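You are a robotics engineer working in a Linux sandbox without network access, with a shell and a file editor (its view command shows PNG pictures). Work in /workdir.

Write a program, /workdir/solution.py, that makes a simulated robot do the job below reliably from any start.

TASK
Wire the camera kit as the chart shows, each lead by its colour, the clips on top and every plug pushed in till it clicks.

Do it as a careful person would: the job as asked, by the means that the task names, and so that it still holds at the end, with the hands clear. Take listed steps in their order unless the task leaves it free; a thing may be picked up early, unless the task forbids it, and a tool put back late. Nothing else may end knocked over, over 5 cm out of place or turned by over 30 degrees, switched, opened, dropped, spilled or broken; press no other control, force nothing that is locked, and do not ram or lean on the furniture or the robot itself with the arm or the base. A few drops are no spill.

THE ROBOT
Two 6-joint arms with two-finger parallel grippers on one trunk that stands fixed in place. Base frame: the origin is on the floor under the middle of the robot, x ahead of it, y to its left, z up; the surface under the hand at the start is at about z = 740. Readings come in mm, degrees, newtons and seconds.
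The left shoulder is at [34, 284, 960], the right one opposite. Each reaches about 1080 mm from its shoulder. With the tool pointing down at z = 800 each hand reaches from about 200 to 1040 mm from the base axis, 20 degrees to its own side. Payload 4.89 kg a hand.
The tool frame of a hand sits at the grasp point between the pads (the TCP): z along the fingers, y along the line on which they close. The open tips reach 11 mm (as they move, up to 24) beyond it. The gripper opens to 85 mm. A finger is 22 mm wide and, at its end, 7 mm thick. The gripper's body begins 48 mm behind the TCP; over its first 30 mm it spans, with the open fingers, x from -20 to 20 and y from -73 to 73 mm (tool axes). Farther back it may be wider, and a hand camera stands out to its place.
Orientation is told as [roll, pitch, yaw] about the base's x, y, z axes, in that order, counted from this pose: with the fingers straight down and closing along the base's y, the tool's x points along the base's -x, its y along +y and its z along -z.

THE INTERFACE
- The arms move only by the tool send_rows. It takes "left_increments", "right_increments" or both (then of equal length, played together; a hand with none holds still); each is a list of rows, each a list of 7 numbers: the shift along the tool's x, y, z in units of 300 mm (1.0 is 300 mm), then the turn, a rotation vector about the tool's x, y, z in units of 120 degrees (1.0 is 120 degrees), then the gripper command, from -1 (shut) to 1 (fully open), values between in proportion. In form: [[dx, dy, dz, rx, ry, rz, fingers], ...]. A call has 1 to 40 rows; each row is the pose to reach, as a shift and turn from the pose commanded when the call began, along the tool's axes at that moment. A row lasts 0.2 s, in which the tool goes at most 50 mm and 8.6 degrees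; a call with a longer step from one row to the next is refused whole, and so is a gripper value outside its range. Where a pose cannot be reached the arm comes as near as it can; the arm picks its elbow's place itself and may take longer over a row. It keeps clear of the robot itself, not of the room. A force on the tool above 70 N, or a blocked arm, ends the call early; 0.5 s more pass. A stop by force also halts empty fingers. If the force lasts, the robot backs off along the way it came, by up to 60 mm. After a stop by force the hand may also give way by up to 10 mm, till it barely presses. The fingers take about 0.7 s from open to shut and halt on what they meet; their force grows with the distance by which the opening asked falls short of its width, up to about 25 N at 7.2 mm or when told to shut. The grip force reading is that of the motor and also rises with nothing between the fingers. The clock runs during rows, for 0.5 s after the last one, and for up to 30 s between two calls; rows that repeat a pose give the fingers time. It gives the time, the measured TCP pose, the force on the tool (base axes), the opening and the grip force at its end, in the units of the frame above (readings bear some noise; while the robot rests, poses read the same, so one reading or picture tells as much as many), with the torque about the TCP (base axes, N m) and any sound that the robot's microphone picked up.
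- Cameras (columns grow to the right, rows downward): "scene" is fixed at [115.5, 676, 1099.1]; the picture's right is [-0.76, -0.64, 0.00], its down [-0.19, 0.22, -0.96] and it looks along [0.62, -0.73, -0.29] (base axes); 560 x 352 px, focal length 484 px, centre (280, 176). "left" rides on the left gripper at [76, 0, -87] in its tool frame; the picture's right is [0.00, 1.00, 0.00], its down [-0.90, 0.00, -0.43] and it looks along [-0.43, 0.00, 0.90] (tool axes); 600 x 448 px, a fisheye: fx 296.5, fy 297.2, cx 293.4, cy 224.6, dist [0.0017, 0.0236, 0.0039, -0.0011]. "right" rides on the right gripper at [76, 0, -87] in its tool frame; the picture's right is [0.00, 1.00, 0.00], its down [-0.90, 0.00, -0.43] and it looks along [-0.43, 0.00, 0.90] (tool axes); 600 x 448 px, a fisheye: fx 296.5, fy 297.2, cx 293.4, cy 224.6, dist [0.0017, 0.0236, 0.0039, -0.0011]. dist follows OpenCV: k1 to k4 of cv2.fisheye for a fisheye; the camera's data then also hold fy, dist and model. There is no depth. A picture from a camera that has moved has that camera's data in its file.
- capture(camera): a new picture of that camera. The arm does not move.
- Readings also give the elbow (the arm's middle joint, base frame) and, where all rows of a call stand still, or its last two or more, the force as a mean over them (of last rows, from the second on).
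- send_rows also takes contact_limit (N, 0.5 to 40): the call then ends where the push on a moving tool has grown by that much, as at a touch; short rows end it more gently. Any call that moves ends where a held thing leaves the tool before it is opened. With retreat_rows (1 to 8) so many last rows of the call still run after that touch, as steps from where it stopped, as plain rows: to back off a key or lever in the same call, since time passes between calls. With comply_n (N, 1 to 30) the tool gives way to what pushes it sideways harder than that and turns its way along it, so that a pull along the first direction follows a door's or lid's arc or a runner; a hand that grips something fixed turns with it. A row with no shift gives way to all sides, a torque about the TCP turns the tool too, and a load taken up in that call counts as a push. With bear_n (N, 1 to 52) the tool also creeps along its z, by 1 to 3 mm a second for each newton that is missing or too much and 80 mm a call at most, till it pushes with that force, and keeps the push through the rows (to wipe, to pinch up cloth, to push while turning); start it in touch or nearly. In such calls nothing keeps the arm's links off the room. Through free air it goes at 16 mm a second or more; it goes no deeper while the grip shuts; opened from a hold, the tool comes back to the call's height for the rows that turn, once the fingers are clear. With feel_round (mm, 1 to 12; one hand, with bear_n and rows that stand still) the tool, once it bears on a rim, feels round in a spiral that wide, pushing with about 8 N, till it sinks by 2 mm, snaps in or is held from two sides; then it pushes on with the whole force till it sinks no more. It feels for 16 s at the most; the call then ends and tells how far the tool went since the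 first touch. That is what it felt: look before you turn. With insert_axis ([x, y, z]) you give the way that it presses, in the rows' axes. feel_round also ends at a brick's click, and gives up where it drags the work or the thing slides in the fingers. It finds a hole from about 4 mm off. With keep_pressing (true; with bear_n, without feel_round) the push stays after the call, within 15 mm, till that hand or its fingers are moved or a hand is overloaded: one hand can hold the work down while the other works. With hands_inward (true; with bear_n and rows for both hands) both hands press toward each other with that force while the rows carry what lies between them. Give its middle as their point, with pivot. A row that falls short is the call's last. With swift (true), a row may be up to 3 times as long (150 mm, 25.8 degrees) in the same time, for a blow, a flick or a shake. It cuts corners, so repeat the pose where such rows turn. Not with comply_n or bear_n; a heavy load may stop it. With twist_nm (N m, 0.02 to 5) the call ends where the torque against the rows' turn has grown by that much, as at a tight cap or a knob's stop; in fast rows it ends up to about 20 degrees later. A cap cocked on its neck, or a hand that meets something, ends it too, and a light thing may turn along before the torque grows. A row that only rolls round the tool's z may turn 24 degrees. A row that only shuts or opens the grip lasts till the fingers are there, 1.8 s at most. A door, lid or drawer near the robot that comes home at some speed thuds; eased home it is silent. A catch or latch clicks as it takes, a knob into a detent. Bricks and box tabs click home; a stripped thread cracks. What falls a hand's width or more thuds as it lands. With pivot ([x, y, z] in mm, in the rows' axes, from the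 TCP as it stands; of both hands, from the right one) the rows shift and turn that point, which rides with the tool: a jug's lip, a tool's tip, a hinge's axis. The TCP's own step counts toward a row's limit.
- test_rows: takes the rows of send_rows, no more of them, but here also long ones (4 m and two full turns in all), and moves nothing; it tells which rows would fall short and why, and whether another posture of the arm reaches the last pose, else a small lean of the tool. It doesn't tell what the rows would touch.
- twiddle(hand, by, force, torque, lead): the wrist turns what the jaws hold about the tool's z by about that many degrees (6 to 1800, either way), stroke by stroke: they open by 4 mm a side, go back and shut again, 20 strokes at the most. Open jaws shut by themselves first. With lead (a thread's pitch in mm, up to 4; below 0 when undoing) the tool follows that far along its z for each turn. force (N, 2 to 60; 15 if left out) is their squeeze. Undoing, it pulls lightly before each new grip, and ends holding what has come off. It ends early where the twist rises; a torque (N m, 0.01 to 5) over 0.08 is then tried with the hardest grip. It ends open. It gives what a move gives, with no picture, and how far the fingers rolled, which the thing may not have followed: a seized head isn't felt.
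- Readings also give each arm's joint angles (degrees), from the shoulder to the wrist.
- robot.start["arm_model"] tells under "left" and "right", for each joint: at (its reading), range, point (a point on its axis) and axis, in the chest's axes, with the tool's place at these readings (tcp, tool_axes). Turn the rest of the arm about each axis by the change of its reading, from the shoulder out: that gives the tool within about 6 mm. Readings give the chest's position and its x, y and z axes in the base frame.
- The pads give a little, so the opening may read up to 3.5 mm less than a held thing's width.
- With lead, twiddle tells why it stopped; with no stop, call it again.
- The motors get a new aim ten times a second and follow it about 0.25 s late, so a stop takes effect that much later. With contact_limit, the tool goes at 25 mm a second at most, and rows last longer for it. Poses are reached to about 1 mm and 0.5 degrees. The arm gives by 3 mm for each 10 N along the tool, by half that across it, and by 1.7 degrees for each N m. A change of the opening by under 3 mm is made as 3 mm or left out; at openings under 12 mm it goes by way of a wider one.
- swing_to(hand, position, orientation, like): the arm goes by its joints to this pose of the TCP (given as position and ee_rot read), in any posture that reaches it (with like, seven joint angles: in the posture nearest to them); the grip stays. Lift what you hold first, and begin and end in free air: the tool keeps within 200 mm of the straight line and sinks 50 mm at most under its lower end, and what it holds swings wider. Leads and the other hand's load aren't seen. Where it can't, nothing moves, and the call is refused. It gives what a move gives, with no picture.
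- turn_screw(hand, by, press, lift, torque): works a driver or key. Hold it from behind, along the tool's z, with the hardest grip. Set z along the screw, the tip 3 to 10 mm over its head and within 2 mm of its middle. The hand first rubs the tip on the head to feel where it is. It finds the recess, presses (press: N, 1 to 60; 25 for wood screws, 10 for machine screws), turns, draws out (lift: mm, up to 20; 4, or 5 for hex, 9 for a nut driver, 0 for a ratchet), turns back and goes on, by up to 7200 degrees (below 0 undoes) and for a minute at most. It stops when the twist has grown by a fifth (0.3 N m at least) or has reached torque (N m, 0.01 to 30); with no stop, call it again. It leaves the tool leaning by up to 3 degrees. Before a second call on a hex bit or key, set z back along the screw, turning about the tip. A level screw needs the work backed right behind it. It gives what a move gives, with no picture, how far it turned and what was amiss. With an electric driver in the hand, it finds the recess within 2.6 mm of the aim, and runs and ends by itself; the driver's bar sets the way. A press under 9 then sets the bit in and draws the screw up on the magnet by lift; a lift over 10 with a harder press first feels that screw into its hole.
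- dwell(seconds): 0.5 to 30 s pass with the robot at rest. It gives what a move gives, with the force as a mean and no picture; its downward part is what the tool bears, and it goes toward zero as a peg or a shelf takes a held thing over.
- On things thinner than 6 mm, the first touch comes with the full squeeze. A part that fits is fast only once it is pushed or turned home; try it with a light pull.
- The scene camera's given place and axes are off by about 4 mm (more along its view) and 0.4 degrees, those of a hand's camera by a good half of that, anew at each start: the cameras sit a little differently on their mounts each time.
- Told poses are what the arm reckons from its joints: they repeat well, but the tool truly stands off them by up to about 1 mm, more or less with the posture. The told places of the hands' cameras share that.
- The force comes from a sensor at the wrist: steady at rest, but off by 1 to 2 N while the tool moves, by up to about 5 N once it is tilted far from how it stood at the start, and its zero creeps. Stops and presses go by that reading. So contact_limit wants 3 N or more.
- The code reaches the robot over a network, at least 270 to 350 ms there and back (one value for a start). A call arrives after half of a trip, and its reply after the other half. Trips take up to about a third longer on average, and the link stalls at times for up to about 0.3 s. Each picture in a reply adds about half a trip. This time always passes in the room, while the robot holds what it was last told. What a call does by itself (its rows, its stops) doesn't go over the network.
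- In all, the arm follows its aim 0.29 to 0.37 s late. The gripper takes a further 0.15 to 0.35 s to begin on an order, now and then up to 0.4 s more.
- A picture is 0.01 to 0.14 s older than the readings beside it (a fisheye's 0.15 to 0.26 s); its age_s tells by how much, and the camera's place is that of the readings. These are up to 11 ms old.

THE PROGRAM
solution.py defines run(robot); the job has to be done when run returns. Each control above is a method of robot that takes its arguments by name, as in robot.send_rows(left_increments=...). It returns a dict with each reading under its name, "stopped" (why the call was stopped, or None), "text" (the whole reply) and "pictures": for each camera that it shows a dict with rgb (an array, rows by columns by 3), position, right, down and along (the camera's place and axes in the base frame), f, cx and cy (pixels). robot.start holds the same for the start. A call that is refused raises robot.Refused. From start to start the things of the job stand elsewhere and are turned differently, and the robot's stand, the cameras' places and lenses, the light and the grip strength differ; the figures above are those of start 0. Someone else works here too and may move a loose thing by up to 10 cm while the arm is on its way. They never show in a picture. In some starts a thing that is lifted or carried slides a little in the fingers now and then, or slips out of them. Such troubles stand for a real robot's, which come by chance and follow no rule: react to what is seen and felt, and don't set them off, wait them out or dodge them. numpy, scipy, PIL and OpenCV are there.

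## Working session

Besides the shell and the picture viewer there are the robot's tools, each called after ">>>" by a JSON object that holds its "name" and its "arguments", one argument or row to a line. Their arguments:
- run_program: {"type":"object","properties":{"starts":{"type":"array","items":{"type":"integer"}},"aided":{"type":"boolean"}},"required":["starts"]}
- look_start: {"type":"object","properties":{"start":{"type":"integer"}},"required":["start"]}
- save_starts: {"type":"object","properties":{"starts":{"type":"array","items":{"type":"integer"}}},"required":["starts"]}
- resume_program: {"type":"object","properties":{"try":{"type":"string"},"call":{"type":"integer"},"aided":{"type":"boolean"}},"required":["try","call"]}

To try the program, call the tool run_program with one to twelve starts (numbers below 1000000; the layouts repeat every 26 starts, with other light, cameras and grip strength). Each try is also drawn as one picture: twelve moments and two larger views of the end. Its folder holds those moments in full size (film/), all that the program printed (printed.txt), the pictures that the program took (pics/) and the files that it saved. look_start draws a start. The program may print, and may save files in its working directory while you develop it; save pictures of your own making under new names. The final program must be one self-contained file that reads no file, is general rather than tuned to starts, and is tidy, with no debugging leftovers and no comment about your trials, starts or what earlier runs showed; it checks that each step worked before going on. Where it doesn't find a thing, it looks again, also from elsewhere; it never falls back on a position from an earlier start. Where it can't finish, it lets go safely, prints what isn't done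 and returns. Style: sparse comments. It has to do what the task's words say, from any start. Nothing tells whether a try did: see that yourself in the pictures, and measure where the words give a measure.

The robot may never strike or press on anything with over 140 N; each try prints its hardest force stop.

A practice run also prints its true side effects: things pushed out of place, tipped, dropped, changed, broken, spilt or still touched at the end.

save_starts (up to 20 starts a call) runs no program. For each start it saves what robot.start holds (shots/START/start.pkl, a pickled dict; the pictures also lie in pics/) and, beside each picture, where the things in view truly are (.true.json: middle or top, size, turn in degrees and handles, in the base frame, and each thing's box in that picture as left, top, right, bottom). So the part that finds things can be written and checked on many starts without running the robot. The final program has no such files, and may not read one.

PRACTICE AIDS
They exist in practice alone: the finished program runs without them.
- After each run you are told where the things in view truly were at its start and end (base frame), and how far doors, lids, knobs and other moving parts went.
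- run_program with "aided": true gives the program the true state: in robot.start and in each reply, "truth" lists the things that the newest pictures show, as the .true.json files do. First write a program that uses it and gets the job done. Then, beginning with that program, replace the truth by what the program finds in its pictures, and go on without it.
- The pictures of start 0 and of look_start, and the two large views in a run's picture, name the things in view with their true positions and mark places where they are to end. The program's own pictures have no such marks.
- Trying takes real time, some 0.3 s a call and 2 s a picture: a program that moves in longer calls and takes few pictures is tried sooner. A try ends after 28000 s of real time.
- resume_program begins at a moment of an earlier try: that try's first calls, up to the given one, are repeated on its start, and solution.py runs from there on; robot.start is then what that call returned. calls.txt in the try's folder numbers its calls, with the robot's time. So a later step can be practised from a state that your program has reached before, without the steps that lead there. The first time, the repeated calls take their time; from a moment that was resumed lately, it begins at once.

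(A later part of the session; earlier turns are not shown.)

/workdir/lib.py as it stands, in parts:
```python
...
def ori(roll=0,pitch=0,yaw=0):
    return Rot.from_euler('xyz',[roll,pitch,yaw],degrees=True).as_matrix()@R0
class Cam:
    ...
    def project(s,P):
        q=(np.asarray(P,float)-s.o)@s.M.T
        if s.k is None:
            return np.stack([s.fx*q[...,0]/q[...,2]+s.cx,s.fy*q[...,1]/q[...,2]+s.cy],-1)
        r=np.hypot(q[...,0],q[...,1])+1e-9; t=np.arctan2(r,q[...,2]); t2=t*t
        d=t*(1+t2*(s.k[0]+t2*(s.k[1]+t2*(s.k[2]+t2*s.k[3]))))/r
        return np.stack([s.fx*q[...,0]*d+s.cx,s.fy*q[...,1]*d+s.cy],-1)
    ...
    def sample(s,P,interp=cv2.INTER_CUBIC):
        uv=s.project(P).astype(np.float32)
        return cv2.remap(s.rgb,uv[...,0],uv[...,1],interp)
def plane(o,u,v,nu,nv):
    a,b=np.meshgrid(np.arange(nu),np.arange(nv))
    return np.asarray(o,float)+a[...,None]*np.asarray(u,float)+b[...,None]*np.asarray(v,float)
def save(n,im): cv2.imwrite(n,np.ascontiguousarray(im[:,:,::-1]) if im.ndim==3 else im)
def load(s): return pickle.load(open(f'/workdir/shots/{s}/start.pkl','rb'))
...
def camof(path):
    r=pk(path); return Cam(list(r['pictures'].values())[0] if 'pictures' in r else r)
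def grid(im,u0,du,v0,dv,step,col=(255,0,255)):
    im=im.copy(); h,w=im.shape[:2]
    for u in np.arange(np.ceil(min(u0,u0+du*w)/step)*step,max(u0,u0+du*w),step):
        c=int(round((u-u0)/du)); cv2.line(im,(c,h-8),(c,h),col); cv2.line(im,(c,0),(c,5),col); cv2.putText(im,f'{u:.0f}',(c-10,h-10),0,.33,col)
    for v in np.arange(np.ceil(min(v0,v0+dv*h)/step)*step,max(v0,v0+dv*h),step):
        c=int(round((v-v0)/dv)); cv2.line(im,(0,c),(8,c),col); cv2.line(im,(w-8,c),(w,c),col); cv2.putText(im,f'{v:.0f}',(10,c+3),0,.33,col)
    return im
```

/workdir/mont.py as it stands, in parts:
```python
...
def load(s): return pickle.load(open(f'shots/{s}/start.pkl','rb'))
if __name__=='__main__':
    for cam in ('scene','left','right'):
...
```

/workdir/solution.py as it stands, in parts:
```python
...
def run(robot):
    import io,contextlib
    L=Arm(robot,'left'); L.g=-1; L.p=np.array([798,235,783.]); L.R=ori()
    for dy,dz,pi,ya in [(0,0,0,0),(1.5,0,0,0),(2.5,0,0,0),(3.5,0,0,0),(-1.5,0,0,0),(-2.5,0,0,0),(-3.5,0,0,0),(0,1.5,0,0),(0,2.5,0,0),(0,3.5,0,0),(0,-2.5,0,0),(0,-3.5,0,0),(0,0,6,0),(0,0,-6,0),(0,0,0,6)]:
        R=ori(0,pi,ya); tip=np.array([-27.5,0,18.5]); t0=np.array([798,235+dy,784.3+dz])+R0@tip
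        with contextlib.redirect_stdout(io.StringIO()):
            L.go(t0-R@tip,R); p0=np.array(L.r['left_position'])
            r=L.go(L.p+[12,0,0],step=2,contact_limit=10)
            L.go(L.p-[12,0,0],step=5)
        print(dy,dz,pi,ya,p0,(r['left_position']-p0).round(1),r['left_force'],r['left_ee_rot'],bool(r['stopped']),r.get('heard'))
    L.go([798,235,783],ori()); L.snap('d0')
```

```bash
cd /workdir; python3 - <<'E'
from lib import *
out=[]
for s in range(26):
    d=load(s); P=plane([1000,700,740],[0,-1.6,0],[-1.6,0,0],800,160)
    ims=[];ws=[]
    for c in ('left','right'):
        cam=Cam(d['pictures'][c]); im=cam.sample(P); uv=cam.project(P)
        g=cv2.GaussianBlur(im.max(2).astype(np.float32),(0,0),4)
        ims.append(im); ws.append(np.where(im.sum(2)>0,1,0)*(1e3-np.abs(P[...,1]-cam.o[1]))*np.where(g>48,1,.1))
    im=np.where((ws[0]>ws[1])[...,None],ims[0],ims[1])
    im=grid(im,700,-1.6,1000,-1.6,100); cv2.putText(im,str(s),(45,20),0,.7,(255,0,0),2)
    out.append(im[30:])
    print(s,d['chest position'],d['left_position'],d['right_position'],d['left_ee_rot'],d['pictures']['left']['f'],d['pictures']['right']['f'],d['pictures']['left']['rgb'].shape)
save('v/a.png',np.vstack([np.hstack(out[i:i+2]) for i in range(0,26,2)]))
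E
```

```text
0 [0.0, 0.0, 959.9] [596.6, 181.7, 1025.5] [571.9, -291.5, 1062.6] [0.0, 0.0, 0.0] 296.5 296.5 (448, 600, 3)
1 [-0.3, 0.0, 960.0] [514.6, 314.2, 1036.0] [555.2, -73.8, 1030.3] [0.0, 0.0, 0.1] 296.5 296.5 (448, 600, 3)
2 [-0.0, 0.2, 960.1] [527.2, 191.0, 1074.9] [532.6, -175.0, 1007.0] [0.0, 0.0, 0.0] 296.5 296.5 (448, 600, 3)
3 [0.1, 0.2, 960.0] [601.1, 259.0, 998.5] [610.4, -133.1, 1025.9] [0.0, 0.0, 0.0] 296.5 296.5 (448, 600, 3)
4 [0.2, -0.1, 960.1] [660.2, 222.2, 1053.6] [646.7, -380.2, 1016.2] [0.0, 0.0, 0.0] 296.5 296.5 (448, 600, 3)
5 [0.1, -0.1, 959.8] [541.6, 144.1, 1094.1] [511.3, -229.8, 1029.9] [0.0, 0.0, 0.0] 296.5 296.5 (448, 600, 3)
6 [-0.1, 0.1, 960.0] [593.0, 480.7, 1095.7] [555.6, -73.3, 1054.7] [0.1, -0.1, 0.1] 296.5 296.5 (448, 600, 3)
7 [0.0, 0.1, 959.9] [639.3, 331.7, 1098.9] [582.5, -165.4, 1103.3] [0.0, 0.0, 0.0] 296.5 296.5 (448, 600, 3)
8 [0.0, 0.1, 960.1] [531.2, 178.5, 1066.1] [527.0, -191.4, 1015.0] [-0.1, 0.0, 0.0] 296.5 296.5 (448, 600, 3)
9 [0.1, 0.1, 959.9] [633.5, 343.3, 1042.9] [549.8, -110.1, 1021.5] [0.0, 0.0, 0.0] 296.5 296.5 (448, 600, 3)
10 [0.1, 0.1, 960.1] [510.4, 232.0, 1096.0] [626.3, -310.2, 1062.6] [0.0, 0.0, 0.0] 296.5 296.5 (448, 600, 3)
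11 [0.1, -0.0, 960.0] [538.8, 154.4, 1017.7] [587.7, -242.0, 1094.1] [0.0, 0.0, 0.0] 296.5 296.5 (448, 600, 3)
12 [-0.0, 0.0, 960.1] [525.9, 193.0, 1059.3] [556.1, -247.9, 997.6] [-0.1, 0.1, 0.0] 296.5 296.5 (448, 600, 3)
13 [-0.1, -0.1, 960.2] [656.0, 269.7, 1031.0] [519.0, -212.0, 1071.2] [0.0, 0.1, -0.1] 296.5 296.5 (448, 600, 3)
14 [0.1, 0.0, 960.0] [586.5, 182.5, 1068.4] [521.1, -310.3, 1023.9] [0.1, 0.0, 0.0] 296.5 296.5 (448, 600, 3)
15 [0.0, 0.1, 960.1] [547.6, 236.0, 1085.3] [543.3, -137.0, 1076.8] [-0.1, -0.1, 0.0] 296.5 296.5 (448, 600, 3)
16 [-0.1, -0.0, 960.0] [642.7, 243.7, 1012.2] [659.7, -448.1, 1022.1] [0.0, 0.0, 0.0] 296.5 296.5 (448, 600, 3)
17 [0.1, -0.1, 960.0] [683.8, 237.7, 1019.5] [588.9, -268.0, 1071.2] [0.0, 0.0, 0.0] 296.5 296.5 (448, 600, 3)
18 [0.1, 0.0, 960.1] [625.1, 158.1, 1068.7] [567.1, -264.4, 1055.1] [0.1, 0.0, 0.0] 296.5 296.5 (448, 600, 3)
19 [0.0, -0.1, 960.0] [579.7, 265.0, 1049.4] [625.1, -152.1, 1033.1] [0.2, -0.2, -0.1] 296.5 296.5 (448, 600, 3)
20 [0.1, -0.1, 960.0] [591.8, 266.6, 1036.3] [643.9, -234.2, 1053.9] [0.0, 0.0, 0.0] 296.5 296.5 (448, 600, 3)
21 [0.0, 0.1, 960.1] [586.1, 183.6, 1019.7] [652.8, -302.6, 1032.9] [0.0, -0.1, 0.0] 296.5 296.5 (448, 600, 3)
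22 [-0.0, -0.0, 960.2] [632.5, 502.1, 1003.3] [553.0, -90.9, 1075.3] [0.0, 0.0, 0.0] 296.5 296.5 (448, 600, 3)
23 [0.0, 0.1, 960.0] [654.1, 319.2, 1077.9] [599.0, -192.1, 1045.9] [0.0, 0.0, 0.0] 296.5 296.5 (448, 600, 3)
24 [-0.1, -0.0, 959.8] [520.5, 207.1, 1079.0] [555.1, -297.1, 1042.6] [0.0, 0.0, -0.1] 296.5 296.5 (448, 600, 3)
25 [0.0, -0.2, 959.9] [642.7, 269.5, 1029.9] [557.1, -216.6, 1082.4] [0.0, 0.0, 0.0] 296.5 296.5 (448, 600, 3)
```

View /workdir/v/a.png

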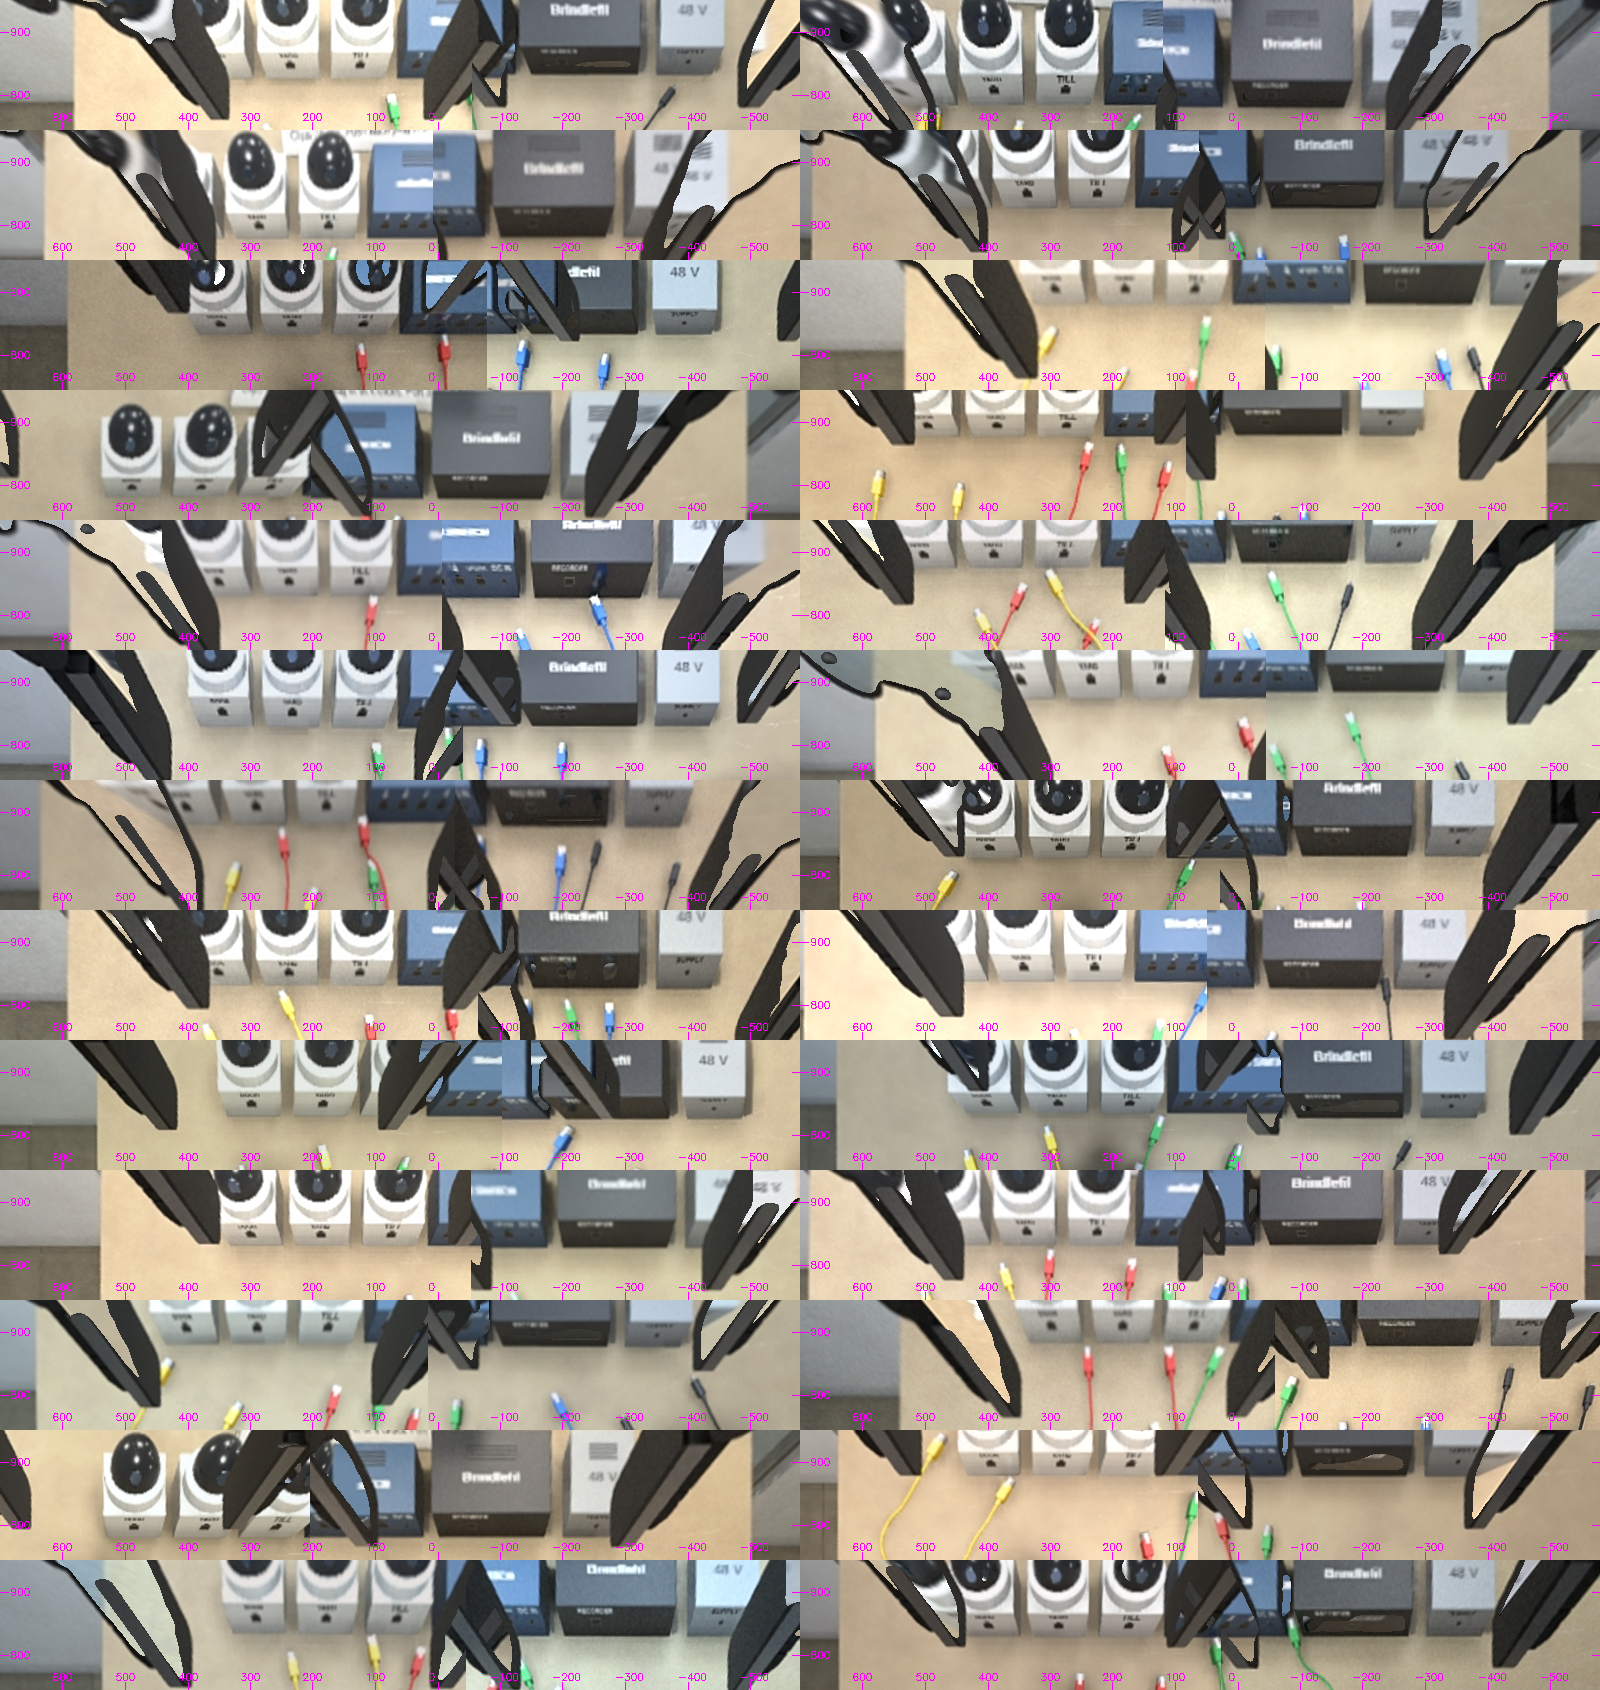

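```bash
cd /workdir; cat >> lib.py <<'E'
CAM_AT=np.array([76.,0,-87])
def toolcam(c,side='left'):
    import copy
    t=copy.copy(c); a=np.arctan2(.4305,.9025)
    t.M=np.array([[0,1,0],[-np.cos(a),0,-np.sin(a)],[-np.sin(a),0,np.cos(a)]]); t.o=CAM_AT.copy(); return t
E
python3 - <<'E'
from lib import *
for s in (0,1,2,3):
  d=load(s)
  for k in ('left','right'):
    c=Cam(d['pictures'][k]); R=ori(*d[k+'_ee_rot']); print(s,k,(R.T@(c.o-d[k+'_position'])).round(2),(c.M@R).round(4).tolist())
out=[]
for f,w,tip in (('runs/004_start0/a4.pkl',85.3,11),('runs/004_start0/a8.pkl',85.3,11),('runs/005_start0/w30.pkl',30.4,23.6)):
    c=toolcam(camof(f)); Z=6
    im=cv2.resize((255*(c.rgb/255.)**.6).astype(np.uint8),None,fx=Z,fy=Z,interpolation=cv2.INTER_CUBIC)
    row=[]
    for s in (1,-1):
        V={(i,j,k):np.array([11*i,s*(w/2+7*j),tip-37.5*k]) for i in(-1,1) for j in (0,1) for k in (0,1)}
        for a in V:
            for b in V:
                if sum(x!=y for x,y in zip(a,b))==1:
                    pts=c.project(np.linspace(V[a],V[b],10)); cv2.polylines(im,[((pts+.5)*Z-.5).round().astype(np.int32)],False,(255,0,0),1)
        m=(c.project([0,s*(w/2+5),tip-15])*Z).astype(int)
        row.append(im[m[1]-330:m[1]+330,m[0]-150:m[0]+150][::-1,::-1])
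    out+=row
save('v/a.png',np.hstack(out))
E
```

```text
0 left [ 75.5  -1.5 -87.4] [[0.0002, 1.0, -0.0001], [-0.9026, 0.0002, -0.4305], [-0.4305, 0.0002, 0.9026]]
0 right [ 75.45   0.6  -86.93] [[0.0012, 1.0, -0.0007], [-0.9023, 0.0008, -0.431], [-0.431, 0.0012, 0.9023]]
1 left [ 76.8   -1.37 -87.5 ] [[0.0007, 1.0, -0.0001], [-0.9022, 0.0006, -0.4314], [-0.4314, 0.0004, 0.9022]]
1 right [ 75.1    0.09 -86.9 ] [[0.0013, 1.0, -0.0001], [-0.9021, 0.0011, -0.4315], [-0.4315, 0.0006, 0.9021]]
2 left [ 75.4   1.7 -87.4] [[0.001, 1.0, 0.0009], [-0.9028, 0.0012, -0.43], [-0.43, -0.0004, 0.9028]]
2 right [ 76.2  -0.6 -86.9] [[0.0001, 1.0, 0.0005], [-0.9025, 0.0003, -0.4308], [-0.4308, -0.0004, 0.9025]]
3 left [ 74.8  -1.3 -87.4] [[0.0011, 1.0, 0.0016], [-0.9032, 0.0016, -0.4292], [-0.4292, -0.001, 0.9032]]
3 right [ 75.65   0.73 -86.97] [[0.0002, 1.0, 0.0009], [-0.903, 0.0006, -0.4296], [-0.4296, -0.0007, 0.903]]
```

View /workdir/v/a.png

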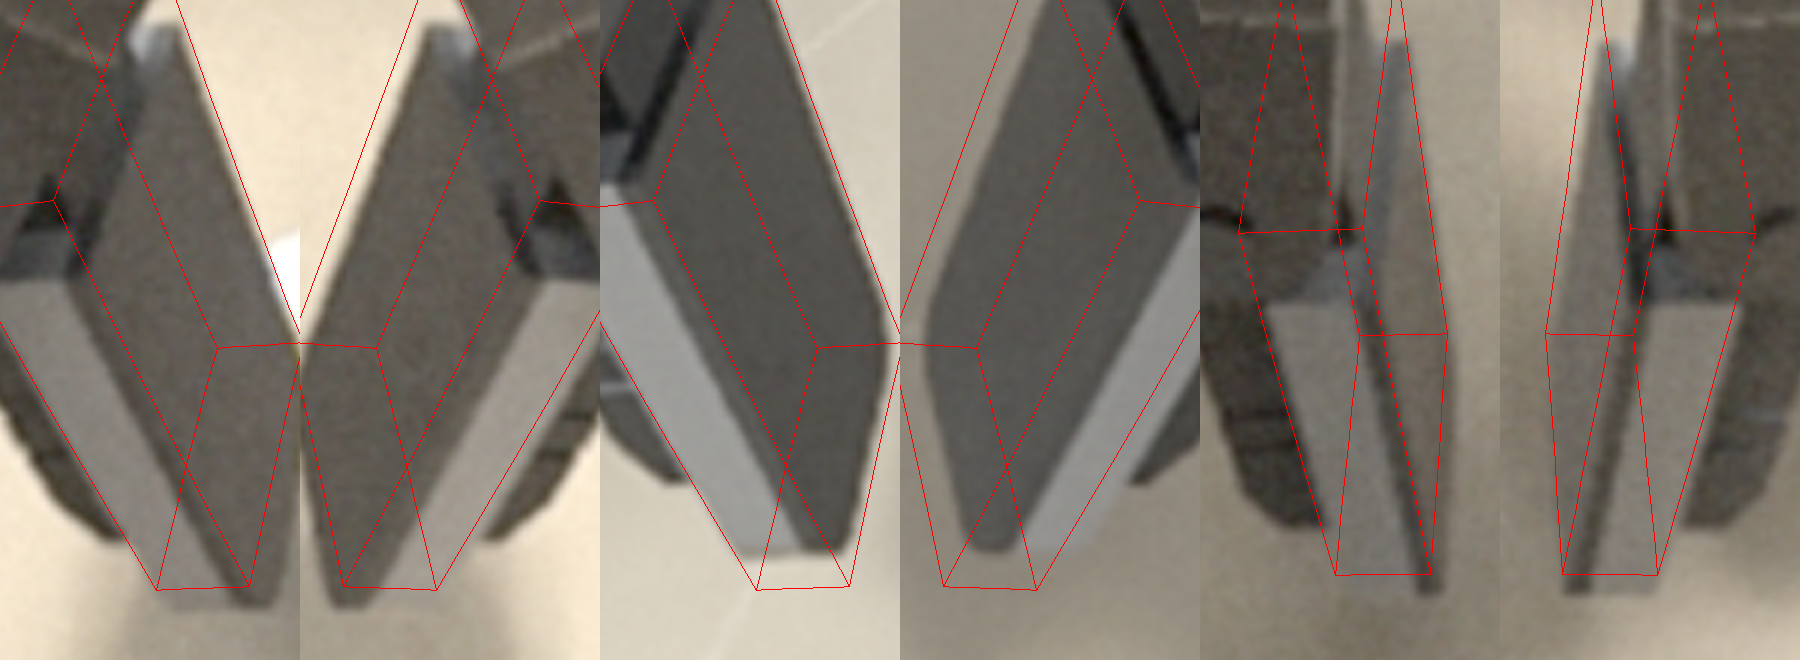

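```bash
cd /workdir; python3 - <<'E'
from lib import *
tiles=[]
for k in ('left','right'):
  st=[]
  for s in range(26):
    d=load(s); c=Cam(d['pictures'][k]); R=ori(*d[k+'_ee_rot'])
    e=Rot.from_matrix((c.M@R).T@toolcam(c).M).as_rotvec(degrees=True) if 0 else 0
    if s<10: print(s,k,(R.T@(c.o-d[k+'_position'])).round(1),d[k+'_gripper_width'],c.cx,c.cy,c.fx,c.fy,c.k)
    st.append(c.rgb.astype(np.float32))
  st=np.array(st)
  tiles.append(np.hstack([np.median(st,0)[230:],st.max(0)[230:]]))
im=np.vstack(tiles); save('v/a.png',cv2.resize((255*(im/255)**.6).astype(np.uint8),None,fx=1.5,fy=1.5))
E
```

```text
0 left [ 75.5  -1.5 -87.4] 85.3 293.4 224.6 296.5 297.2 [ 0.0017  0.0236  0.0039 -0.0011]
1 left [ 76.8  -1.4 -87.5] 85.0 293.4 224.6 296.5 297.2 [ 0.0017  0.0236  0.0039 -0.0011]
2 left [ 75.4   1.7 -87.4] 85.2 293.4 224.6 296.5 297.2 [ 0.0017  0.0236  0.0039 -0.0011]
3 left [ 74.8  -1.3 -87.4] 85.1 293.4 224.6 296.5 297.2 [ 0.0017  0.0236  0.0039 -0.0011]
4 left [ 76.2   1.9 -87.4] 85.2 293.4 224.6 296.5 297.2 [ 0.0017  0.0236  0.0039 -0.0011]
5 left [ 74.6  -1.1 -87.3] 85.1 293.4 224.6 296.5 297.2 [ 0.0017  0.0236  0.0039 -0.0011]
6 left [ 73.8  -0.2 -87.8] 85.2 293.4 224.6 296.5 297.2 [ 0.0017  0.0236  0.0039 -0.0011]
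7 left [ 76.6  -1.3 -87.4] 85.2 293.4 224.6 296.5 297.2 [ 0.0017  0.0236  0.0039 -0.0011]
8 left [ 74.    0.5 -87.3] 85.3 293.4 224.6 296.5 297.2 [ 0.0017  0.0236  0.0039 -0.0011]
9 left [ 76.2   1.6 -87.4] 85.2 293.4 224.6 296.5 297.2 [ 0.0017  0.0236  0.0039 -0.0011]
0 right [ 75.5   0.6 -86.9] 85.3 293.4 224.6 296.5 297.2 [ 0.0017  0.0236  0.0039 -0.0011]
1 right [ 75.1   0.1 -86.9] 85.0 293.4 224.6 296.5 297.2 [ 0.0017  0.0236  0.0039 -0.0011]
2 right [ 76.2  -0.6 -86.9] 85.2 293.4 224.6 296.5 297.2 [ 0.0017  0.0236  0.0039 -0.0011]
3 right [ 75.7   0.7 -87. ] 85.1 293.4 224.6 296.5 297.2 [ 0.0017  0.0236  0.0039 -0.0011]
4 right [ 75.6  -0.9 -86.8] 85.2 293.4 224.6 296.5 297.2 [ 0.0017  0.0236  0.0039 -0.0011]
5 right [ 75.8   0.6 -87.1] 85.1 293.4 224.6 296.5 297.2 [ 0.0017  0.0236  0.0039 -0.0011]
6 right [ 76.3   0.3 -87. ] 85.2 293.4 224.6 296.5 297.2 [ 0.0017  0.0236  0.0039 -0.0011]
7 right [ 75.2   0.3 -86.7] 85.2 293.4 224.6 296.5 297.2 [ 0.0017  0.0236  0.0039 -0.0011]
8 right [ 76.6   0.3 -87. ] 85.3 293.4 224.6 296.5 297.2 [ 0.0017  0.0236  0.0039 -0.0011]
9 right [ 75.9  -0.6 -87. ] 85.2 293.4 224.6 296.5 297.2 [ 0.0017  0.0236  0.0039 -0.0011]
```

View /workdir/v/a.png

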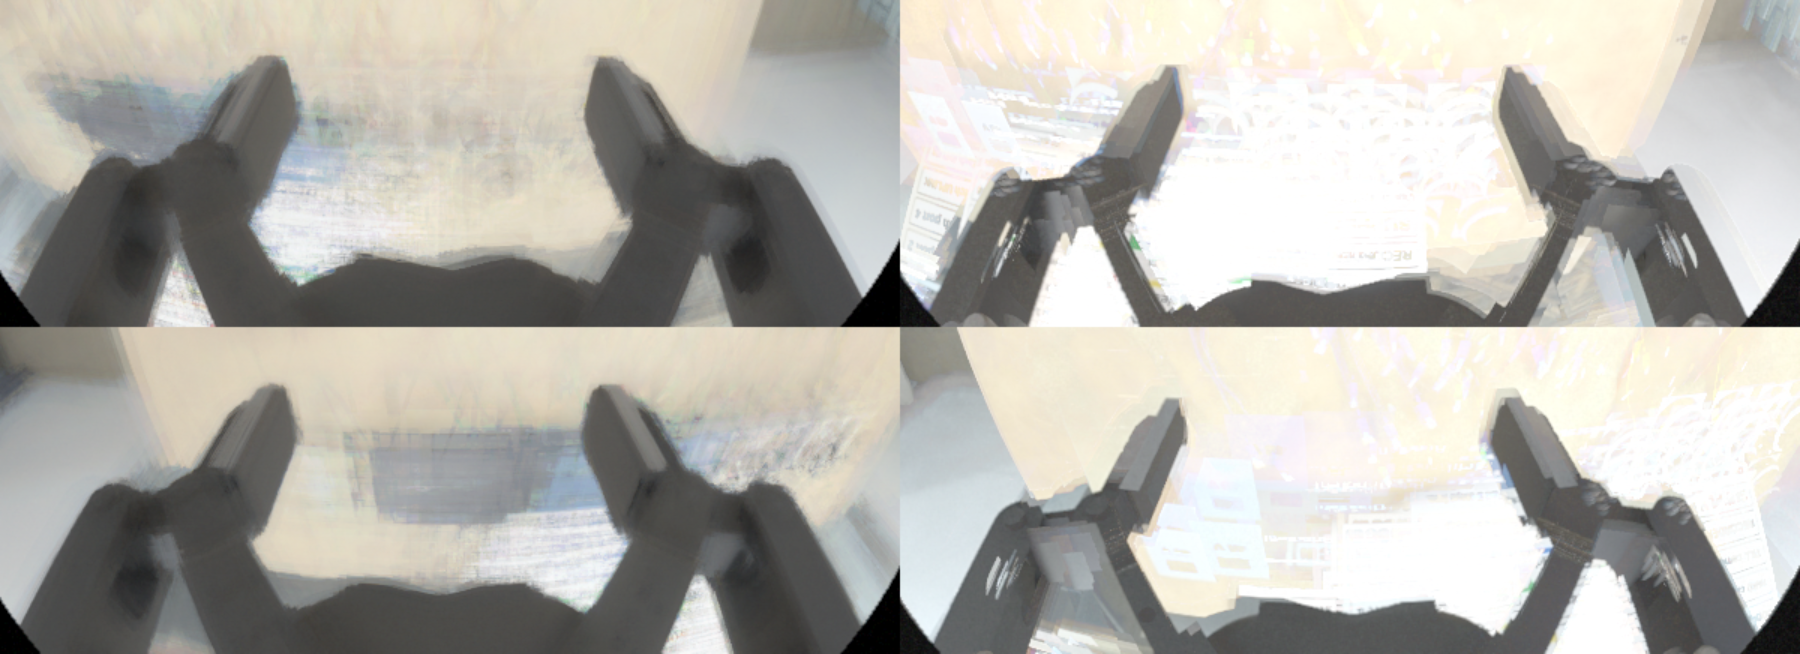

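```bash
cd /workdir; python3 - <<'E'
from lib import *
out=[]
for f,w in (('runs/004_start0/a4.pkl',85.3),('runs/004_start0/a8.pkl',85.3)):
    c=toolcam(camof(f)); s=.1
    for sg in (1,-1):
        im=c.sample(plane([11,sg*(w/2-5),-35],[0,sg*s,0],[0,0,s],200,520)); out.append(grid((255*(im/255.)**.5).astype(np.uint8),-5,s,-35,s,5))
    im=c.sample(plane([-17,w/2,-35],[s,0,0],[0,0,s],340,520)); out.append(grid((255*(im/255.)**.5).astype(np.uint8),-17,s,-35,s,5))
save('v/a.png',np.hstack(out))
E
```

```text
(no output)
```

View /workdir/v/a.png

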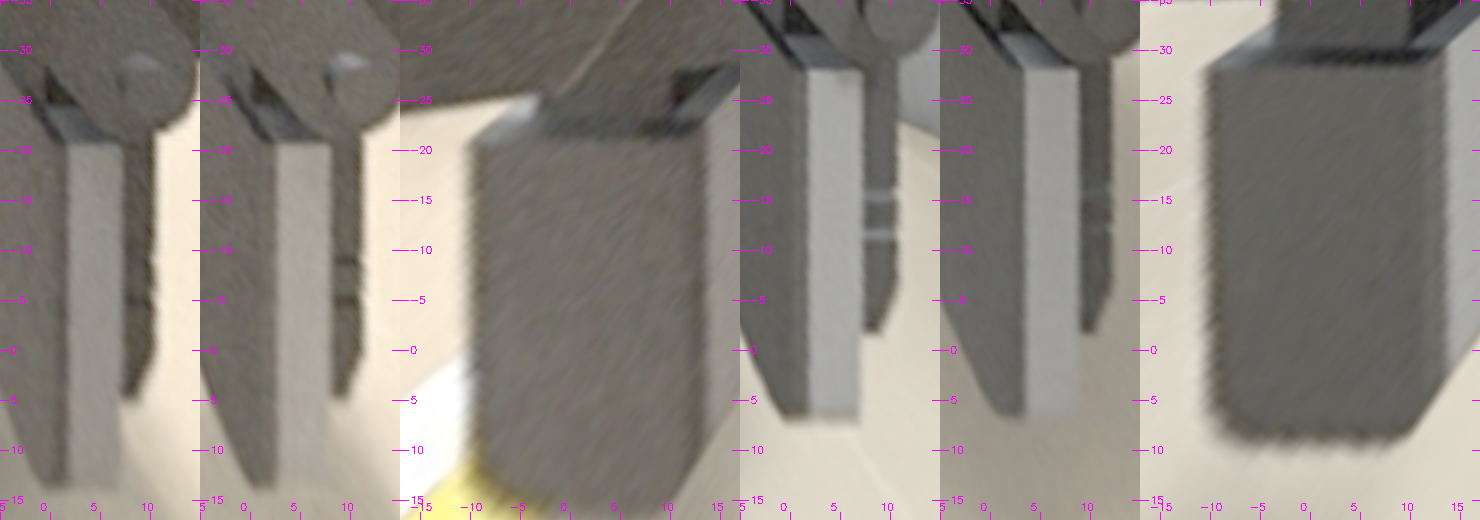

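```bash
cd /workdir; cat > cal.py <<'E'
from lib import *
from scipy.ndimage import map_coordinates
from scipy.optimize import least_squares
# start, end, direction to the brighter side, points
EDGES=[((-10.5,0,-19),(-10.5,0,3),(-1,0,0),8),((-5,0,11.3),(6,0,11.3),(0,0,1),5),
       ((11,2.3,-21),(11,2.3,6),(0,1,0),8),((11,7.6,-21),(11,7.6,-2),(0,-1,0),6),
       ((11,3.6,-24.5),(11,6.3,-24.5),(0,0,1),4),((10.5,.6,11),(10.5,1.4,11),(0,0,1),3)]
def model(w,off=np.zeros(6)):
    P=[];N=[];T=[];I=[]
    for s in (1,-1):
        m=np.array([1,s,1])
        for i,(a,b,n,k) in enumerate(EDGES):
            P.append((np.linspace(a,b,k)+off[i]*np.array(n)+[0,w/2,0])*m); N+=[np.array(n)*m]*k
            T+=[np.subtract(b,a)*m/np.linalg.norm(np.subtract(b,a))]*k; I+=[i]*k
    return np.vstack(P),np.array(N,float),np.array(T),np.array(I)
def moved(c,x):
    import copy
    t=copy.copy(c); t.o=c.o+x[:3]; t.M=c.M@Rot.from_rotvec(x[3:],degrees=True).as_matrix().T; return t
def normals(c,P,N,T):
    uv=c.project(P); t=c.project(P+.1*T)-uv; n=np.stack([-t[:,1],t[:,0]],1); n/=np.linalg.norm(n,axis=1,keepdims=True)
    return uv,n*np.sign(((c.project(P+.1*N)-uv)*n).sum(1))[:,None]
def measure(c,w,off=np.zeros(6)):
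    P,N,T,I=model(w,off)
    g=cv2.GaussianBlur(c.rgb.astype(np.float32).mean(2),(0,0),.8); lg=np.log(g+15)
    at=lambda im,uv: map_coordinates(im,[uv[...,1],uv[...,0]],order=1,mode='nearest')
    uv,n=normals(c,P,N,T)
    r=np.arange(-7,7.1,.5); G=np.stack(np.meshgrid(r,r,r),-1).reshape(-1,1,3)
    q=c.project(P-G); sc=np.clip(at(lg,q+1.3*n)-at(lg,q-1.3*n),-.3,.3).mean(1)
    x=np.r_[G[sc.argmax(),0],0,0,0]
    for it in range(2):
        uv,n=normals(moved(c,x),P,N,T); s=np.arange(-2.5,2.51,.1)
        pts=uv[:,None]+s[:,None]*n[:,None]; d=map_coordinates(g,[(pts+.7*n[:,None])[...,1],(pts+.7*n[:,None])[...,0]],order=3)-map_coordinates(g,[(pts-.7*n[:,None])[...,1],(pts-.7*n[:,None])[...,0]],order=3)
        k=d.argmax(1); ok=(d.max(1)>3)&(k>0)&(k<len(s)-1); e=uv+s[k][:,None]*n
        f=lambda x: np.r_[(((moved(c,x).project(P)-e)*n).sum(1))[ok]/.3,x[:3]/4,x[3:]/.1]
        x=least_squares(f,x,loss='soft_l1').x
    res=((moved(c,x).project(P)-e)*n).sum(1)
    return x,sc.max(),e,n,ok,res,I
if __name__=='__main__':
    data=[]
    for s in range(26):
        d=load(s)
        for k in ('left','right'):
            c0=Cam(d['pictures'][k]); R=ori(*d[k+'_ee_rot']); told=R.T@(c0.o-d[k+'_position'])-CAM_AT
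            c=toolcam(c0); w=d[k+'_gripper_width']; x,sc,e,n,ok,res,I=measure(c,w)
            data.append((c,w,x,e,n,ok,told))
            if s<13: print(s,k,told.round(1),x.round(2),round(sc,2),ok.sum(),[round(float(np.median(res[ok&(I==i)])),2) for i in range(6)])
    X=np.array([d[2] for d in data]); print(X.mean(0),X.std(0)); print(np.corrcoef(X[:,:3].T,np.array([d[6] for d in data]).T).round(2))
    for f in ('a0','a1','a4','a5','a6','a7','a8'):
        x,sc,e,n,ok,res,I=measure(toolcam(camof(f'runs/004_start0/{f}.pkl')),85.3); print(f,x.round(2),sc,[round(float(np.median(res[ok&(I==i)])),2) for i in range(6)])
E
python3 cal.py 2>&1 | grep -v -i warn
```

```text
0 left [-0.5 -1.5 -0.4] [-0.09  0.4  -3.89 -0.02  0.04 -0.01] 0.29 66 [0.95, -0.37, 0.0, -0.1, 0.02, 0.27]
0 right [-0.5  0.6  0.1] [-0.5   0.89  4.12 -0.02 -0.07  0.07] 0.3 68 [0.94, -0.55, 0.0, -0.16, 0.09, 0.16]
1 left [ 0.8 -1.4 -0.5] [-0.01  1.67  5.6   0.02 -0.03  0.  ] 0.28 66 [0.77, -0.41, -0.12, -0.3, 0.04, 0.29]
1 right [-0.9  0.1  0.1] [-0.63 -1.    2.44  0.1   0.   -0.16] 0.29 68 [1.11, -0.4, 0.04, -0.09, -0.0, 0.29]
2 left [-0.6  1.7 -0.4] [ 2.01  3.54 -2.55 -0.04  0.03 -0.05] 0.29 68 [0.98, -0.4, -0.08, -0.12, -0.01, 0.4]
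2 right [ 0.2 -0.6  0.1] [ 0.89 -1.83  0.47  0.02  0.05 -0.03] 0.3 68 [1.09, -0.25, 0.11, -0.02, 0.02, 0.31]
3 left [-1.2 -1.3 -0.4] [ 1.24  1.26 -1.48  0.01 -0.04 -0.02] 0.29 67 [0.9, -0.25, -0.08, -0.21, 0.06, 0.1]
3 right [-0.3  0.7  0. ] [-0.78  1.64 -1.59  0.07  0.11 -0.15] 0.3 68 [0.96, -0.39, -0.0, -0.1, 0.0, 0.47]
4 left [ 0.2  1.9 -0.4] [-0.92  2.8   6.4   0.    0.05 -0.04] 0.29 67 [1.0, -0.41, -0.01, -0.18, 0.03, 0.48]
4 right [-0.4 -0.9  0.2] [ 1.39  0.98  0.62  0.1   0.11 -0.05] 0.29 67 [0.8, -0.58, -0.01, -0.19, 0.01, 0.5]
5 left [-1.4 -1.1 -0.3] [-0.99  3.53  1.21 -0.06  0.08 -0.01] 0.29 68 [1.12, -0.28, 0.07, -0.08, -0.08, 0.4]
5 right [-0.2  0.6 -0.1] [-0.31  0.71  4.66 -0.02 -0.19 -0.19] 0.3 67 [0.95, -0.62, -0.01, -0.14, 0.1, 0.16]
6 left [-2.2 -0.2 -0.8] [ 1.04 -0.96 -2.76 -0.21  0.04  0.04] 0.3 68 [1.09, -0.42, 0.03, -0.03, -0.03, 0.28]
6 right [0.3 0.3 0. ] [ 1.65 -2.09 -1.88 -0.03 -0.01 -0.05] 0.3 68 [1.01, -0.44, 0.0, -0.1, 0.02, 0.36]
7 left [ 0.6 -1.3 -0.4] [ 1.38  0.95 -0.68 -0.   -0.01 -0.04] 0.28 66 [0.94, -0.51, -0.08, -0.2, 0.08, 0.19]
7 right [-0.8  0.3  0.3] [-0.24 -1.14  0.15  0.17 -0.   -0.06] 0.3 68 [0.91, -0.49, -0.0, -0.1, 0.06, 0.29]
8 left [-2.   0.5 -0.3] [-2.04  2.35  0.13 -0.03  0.04  0.11] 0.29 68 [1.09, -0.29, 0.01, -0.05, 0.02, 0.37]
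8 right [0.6 0.3 0. ] [-0.44  2.26  1.81 -0.   -0.11 -0.06] 0.3 68 [0.71, -0.57, -0.11, -0.25, 0.07, 0.18]
9 left [ 0.2  1.6 -0.4] [ 0.12 -1.67  0.03 -0.17 -0.11  0.12] 0.3 68 [1.01, -0.49, -0.08, -0.22, 0.04, 0.2]
9 right [-0.1 -0.6  0. ] [ 1.77  1.44  1.12 -0.11  0.01  0.01] 0.3 68 [0.9, -0.38, -0.08, -0.21, 0.06, 0.27]
10 left [ 1.  -0.8 -0.5] [ 0.83 -0.1   1.46  0.12  0.03 -0.15] 0.3 68 [0.9, -0.4, -0.08, -0.22, -0.01, 0.39]
10 right [-1.   0.1  0. ] [ 3.91 -1.06 -2.17 -0.15 -0.08  0.16] 0.3 68 [0.99, -0.33, -0.01, -0.17, 0.08, 0.26]
11 left [ 0.4 -1.1 -0.2] [-1.01  3.71 -1.11 -0.1   0.01  0.17] 0.3 68 [1.0, -0.3, -0.01, -0.14, -0.0, 0.34]
11 right [-0.8  0.4  0. ] [ 3.81 -2.2   2.75 -0.16 -0.02 -0.01] 0.3 68 [1.06, -0.53, -0.01, -0.1, 0.05, 0.22]
12 left [-1.6  0.3 -0.4] [ 2.85 -0.98  2.   -0.23 -0.    0.15] 0.29 68 [1.15, -0.35, -0.0, -0.18, 0.03, 0.29]
12 right [ 0.1  0.1 -0.1] [ 0.04  1.   -0.16  0.13  0.02 -0.14] 0.3 68 [1.09, -0.36, 0.01, -0.1, -0.01, 0.24]
[ 0.4449994   0.06904084  0.99847956 -0.02897433 -0.00709601 -0.03545388] [1.60873699 1.74409103 2.42304131 0.09836487 0.08841765 0.10517921]
[[ 1.   -0.26 -0.35  0.03  0.02  0.09]
 [-0.26  1.    0.07  0.07  0.02 -0.07]
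 [-0.35  0.07  1.    0.08  0.12 -0.06]
 [ 0.03  0.07  0.08  1.   -0.    0.34]
 [ 0.02  0.02  0.12 -0.    1.    0.25]
 [ 0.09 -0.07 -0.06  0.34  0.25  1.  ]]
a0 [-0.05  0.39 -3.97 -0.05  0.02  0.02] 0.29999995 [0.99, -0.36, 0.01, -0.06, 0.0, 0.3]
a1 [-0.04  0.41 -3.95 -0.05  0.01  0.03] 0.29999995 [0.9, -0.44, -0.0, -0.09, 0.06, 0.3]
a4 [-0.03  0.4  -3.9  -0.03  0.    0.01] 0.29999995 [1.0, -0.41, 0.02, -0.01, 0.01, 0.23]
a5 [-0.54  0.74  4.07 -0.09 -0.02  0.02] 0.24906912 [0.73, -0.43, 0.0, -0.17, 0.04, 0.13]
a6 [-0.68  0.8   4.04 -0.06  0.07  0.04] 0.23295398 [0.84, -0.7, -0.05, -0.2, -0.04, 0.52]
a7 [-0.63  0.9   4.06  0.02  0.03  0.04] 0.24870819 [0.93, -0.6, 0.02, -0.13, 0.01, 0.51]
a8 [-0.48  0.96  4.11 -0.01 -0.08  0.09] 0.29999995 [0.95, -0.68, -0.0, -0.15, 0.08, 0.18]
```

```bash
cd /workdir; python3 - <<'E' 2>&1 | grep -v -i warn
from cal import *
data=[]
for s in range(26):
    d=load(s)
    for k in ('left','right'):
        c=toolcam(Cam(d['pictures'][k])); w=d[k+'_gripper_width']; x,sc,e,n,ok,res,I=measure(c,w); data.append((c,w,x,e,n,ok))
def f(v):
    r=[]
    for j,(c,w,x,e,n,ok) in enumerate(data):
        x=v[6+6*j:12+6*j]; P=model(w,v[:6])[0]
        r+=[((moved(c,x).project(P)-e)*n).sum(1)*ok/.3,x[:3]/2,x[3:]/.15]
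    return np.concatenate(r)
from scipy.sparse import lil_matrix
S=lil_matrix((74*52,6+6*52)); S[:,:6]=1
for j in range(52): S[74*j:74*j+74,6+6*j:12+6*j]=1
v=least_squares(f,np.r_[np.zeros(6),np.concatenate([d[2] for d in data])],jac_sparsity=S,loss='soft_l1',x_scale='jac',max_nfev=60).x
print(v[:6].round(2),v[6:].reshape(-1,6).mean(0).round(2),v[6:].reshape(-1,6).std(0).round(2),v[6:18].round(2))
# told offset in the tool frame
for f,p,r in (('005_start0/b1',[667.4,378.5,765.1],[0.1,-0.2,27.0]),('005_start0/b4',[780.2,234.7,782.4],[-.1,0,0]),('004_start0/a3',[779.7,.2,790.2],[-.2,-29.9,0]),('004_start0/a8',[716.2,-468,790.3],[.2,-.3,-35.8]),('004_start0/a6',[780.1,-229.7,790.6],[.2,-30,.2])):
    c=camof(f'runs/{f}.pkl'); R=ori(*r); print(f,(R.T@(c.o-p)).round(2),Rot.from_matrix((c.M@R).T@toolcam(c).M).as_rotvec(degrees=True).round(2))
E
```

```text
[ 0.23 -0.57 -0.77  0.94 -2.08 -2.9 ] [-0.65 -0.02  0.03 -0.06 -0.04 -0.06] [1.59 1.68 2.38 0.11 0.15 0.12] [-1.18  0.28 -4.78 -0.07  0.01 -0.03 -1.5   0.93  3.12 -0.02 -0.15  0.1 ]
005_start0/b1 [ 76.14  -1.64 -86.97] [-0.    0.03 -0.03]
005_start0/b4 [ 75.2   -1.45 -87.4 ] [-0.03 -0.    0.02]
004_start0/a3 [ 75.2   -1.7  -87.07] [0.02 0.03 0.05]
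004_start0/a8 [ 76.14   1.03 -87.1 ] [ 0.06  0.07 -0.01]
004_start0/a6 [ 75.81   0.58 -86.49] [-0.02  0.01  0.01]
```

```bash
cd /workdir; cat >> lib.py <<'E'
import json
def truth(s):
    th={}
    for c in ('scene','left','right'):
        for t in json.load(open(f'/workdir/shots/{s}/pics/000_{c}.true.json'))['things']:
            if 'plug' in t['name']: th[(t['name'],tuple(t['centre']))]=t
    return list(th.values())
E
python3 - <<'E' 2>&1 | grep -v -i warn
from cal import *
W=700; can=np.full((W,W,3),255,np.uint8)
col=dict(red=(255,0,0),yellow=(200,170,0),green=(0,170,0),blue=(0,0,255),black=(0,0,0))
def put(a,b,c,r=2): cv2.circle(can,(int(W/2+a*200),int(W/2-b*200)),r,c,-1)
tiles=[];blk=[]
for s in range(26):
    d=load(s)
    for k in ('left','right'):
        c=Cam(d['pictures'][k]); t=toolcam(c); x=measure(t,d[k+'_gripper_width'])[0]; R=ori(*d[k+'_ee_rot'])
        c.o=d[k+'_position']+R@(CAM_AT+x[:3])
        tab=c.rgb[20:230,100:500].reshape(-1,3); m=np.median(tab,0)
        L=lambda p:np.log(p+8.)-np.log(m+8)
        q=L(cv2.blur(c.rgb,(2,2))[20:230:15,150:450:15].reshape(-1,3))
        for v in q: put(v[0]-v[1],v[2]-v[1],(190,190,190),0)
        for p in truth(s):
            y=np.radians(p['yaw']+90); f=np.array([np.cos(y),np.sin(y),0]); l=np.array([-f[1],f[0],0]); P=np.array(p['centre'])-4*f+[0,0,4]
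            uv=c.project(P)
            if not(20<uv[0]<580 and 10<uv[1]<255): continue
            v=L(c.sample(plane(P-3*f-2*l,f,l,7,5)).reshape(-1,3).mean(0)); put(v[0]-v[1],v[2]-v[1],col[p['name'].split()[0]])
            if p['name'][:3]=='bla': blk.append(v.mean())
            if len(tiles)<168 and s%3!=1: tiles.append(c.sample(plane(P+35*f+15*l,-l*.6,-f*.6,50,116)))
cv2.line(can,(0,W//2),(W,W//2),(0,0,0));cv2.line(can,(W//2,0),(W//2,W),(0,0,0))
print(np.sort(blk).round(2),len(tiles))
while len(tiles)<168: tiles.append(tiles[0]*0)
T=np.vstack([np.hstack(tiles[i:i+28]) for i in range(0,168,28)])
save('v/a.png',np.hstack([can[:696],T]))
E
```

```text
[-1.15 -1.08 -1.03 -0.98 -0.91 -0.9  -0.88 -0.82 -0.8  -0.8  -0.79 -0.78
 -0.77 -0.75 -0.75 -0.75 -0.73 -0.73 -0.72 -0.72 -0.72 -0.71 -0.7  -0.69
 -0.69 -0.68 -0.66 -0.65 -0.65 -0.65 -0.64 -0.63 -0.62 -0.61 -0.6  -0.59
 -0.58 -0.58 -0.58 -0.57 -0.57 -0.56 -0.56 -0.56 -0.55 -0.54 -0.52 -0.52
 -0.52 -0.49 -0.48 -0.47 -0.47 -0.45 -0.42] 168
```

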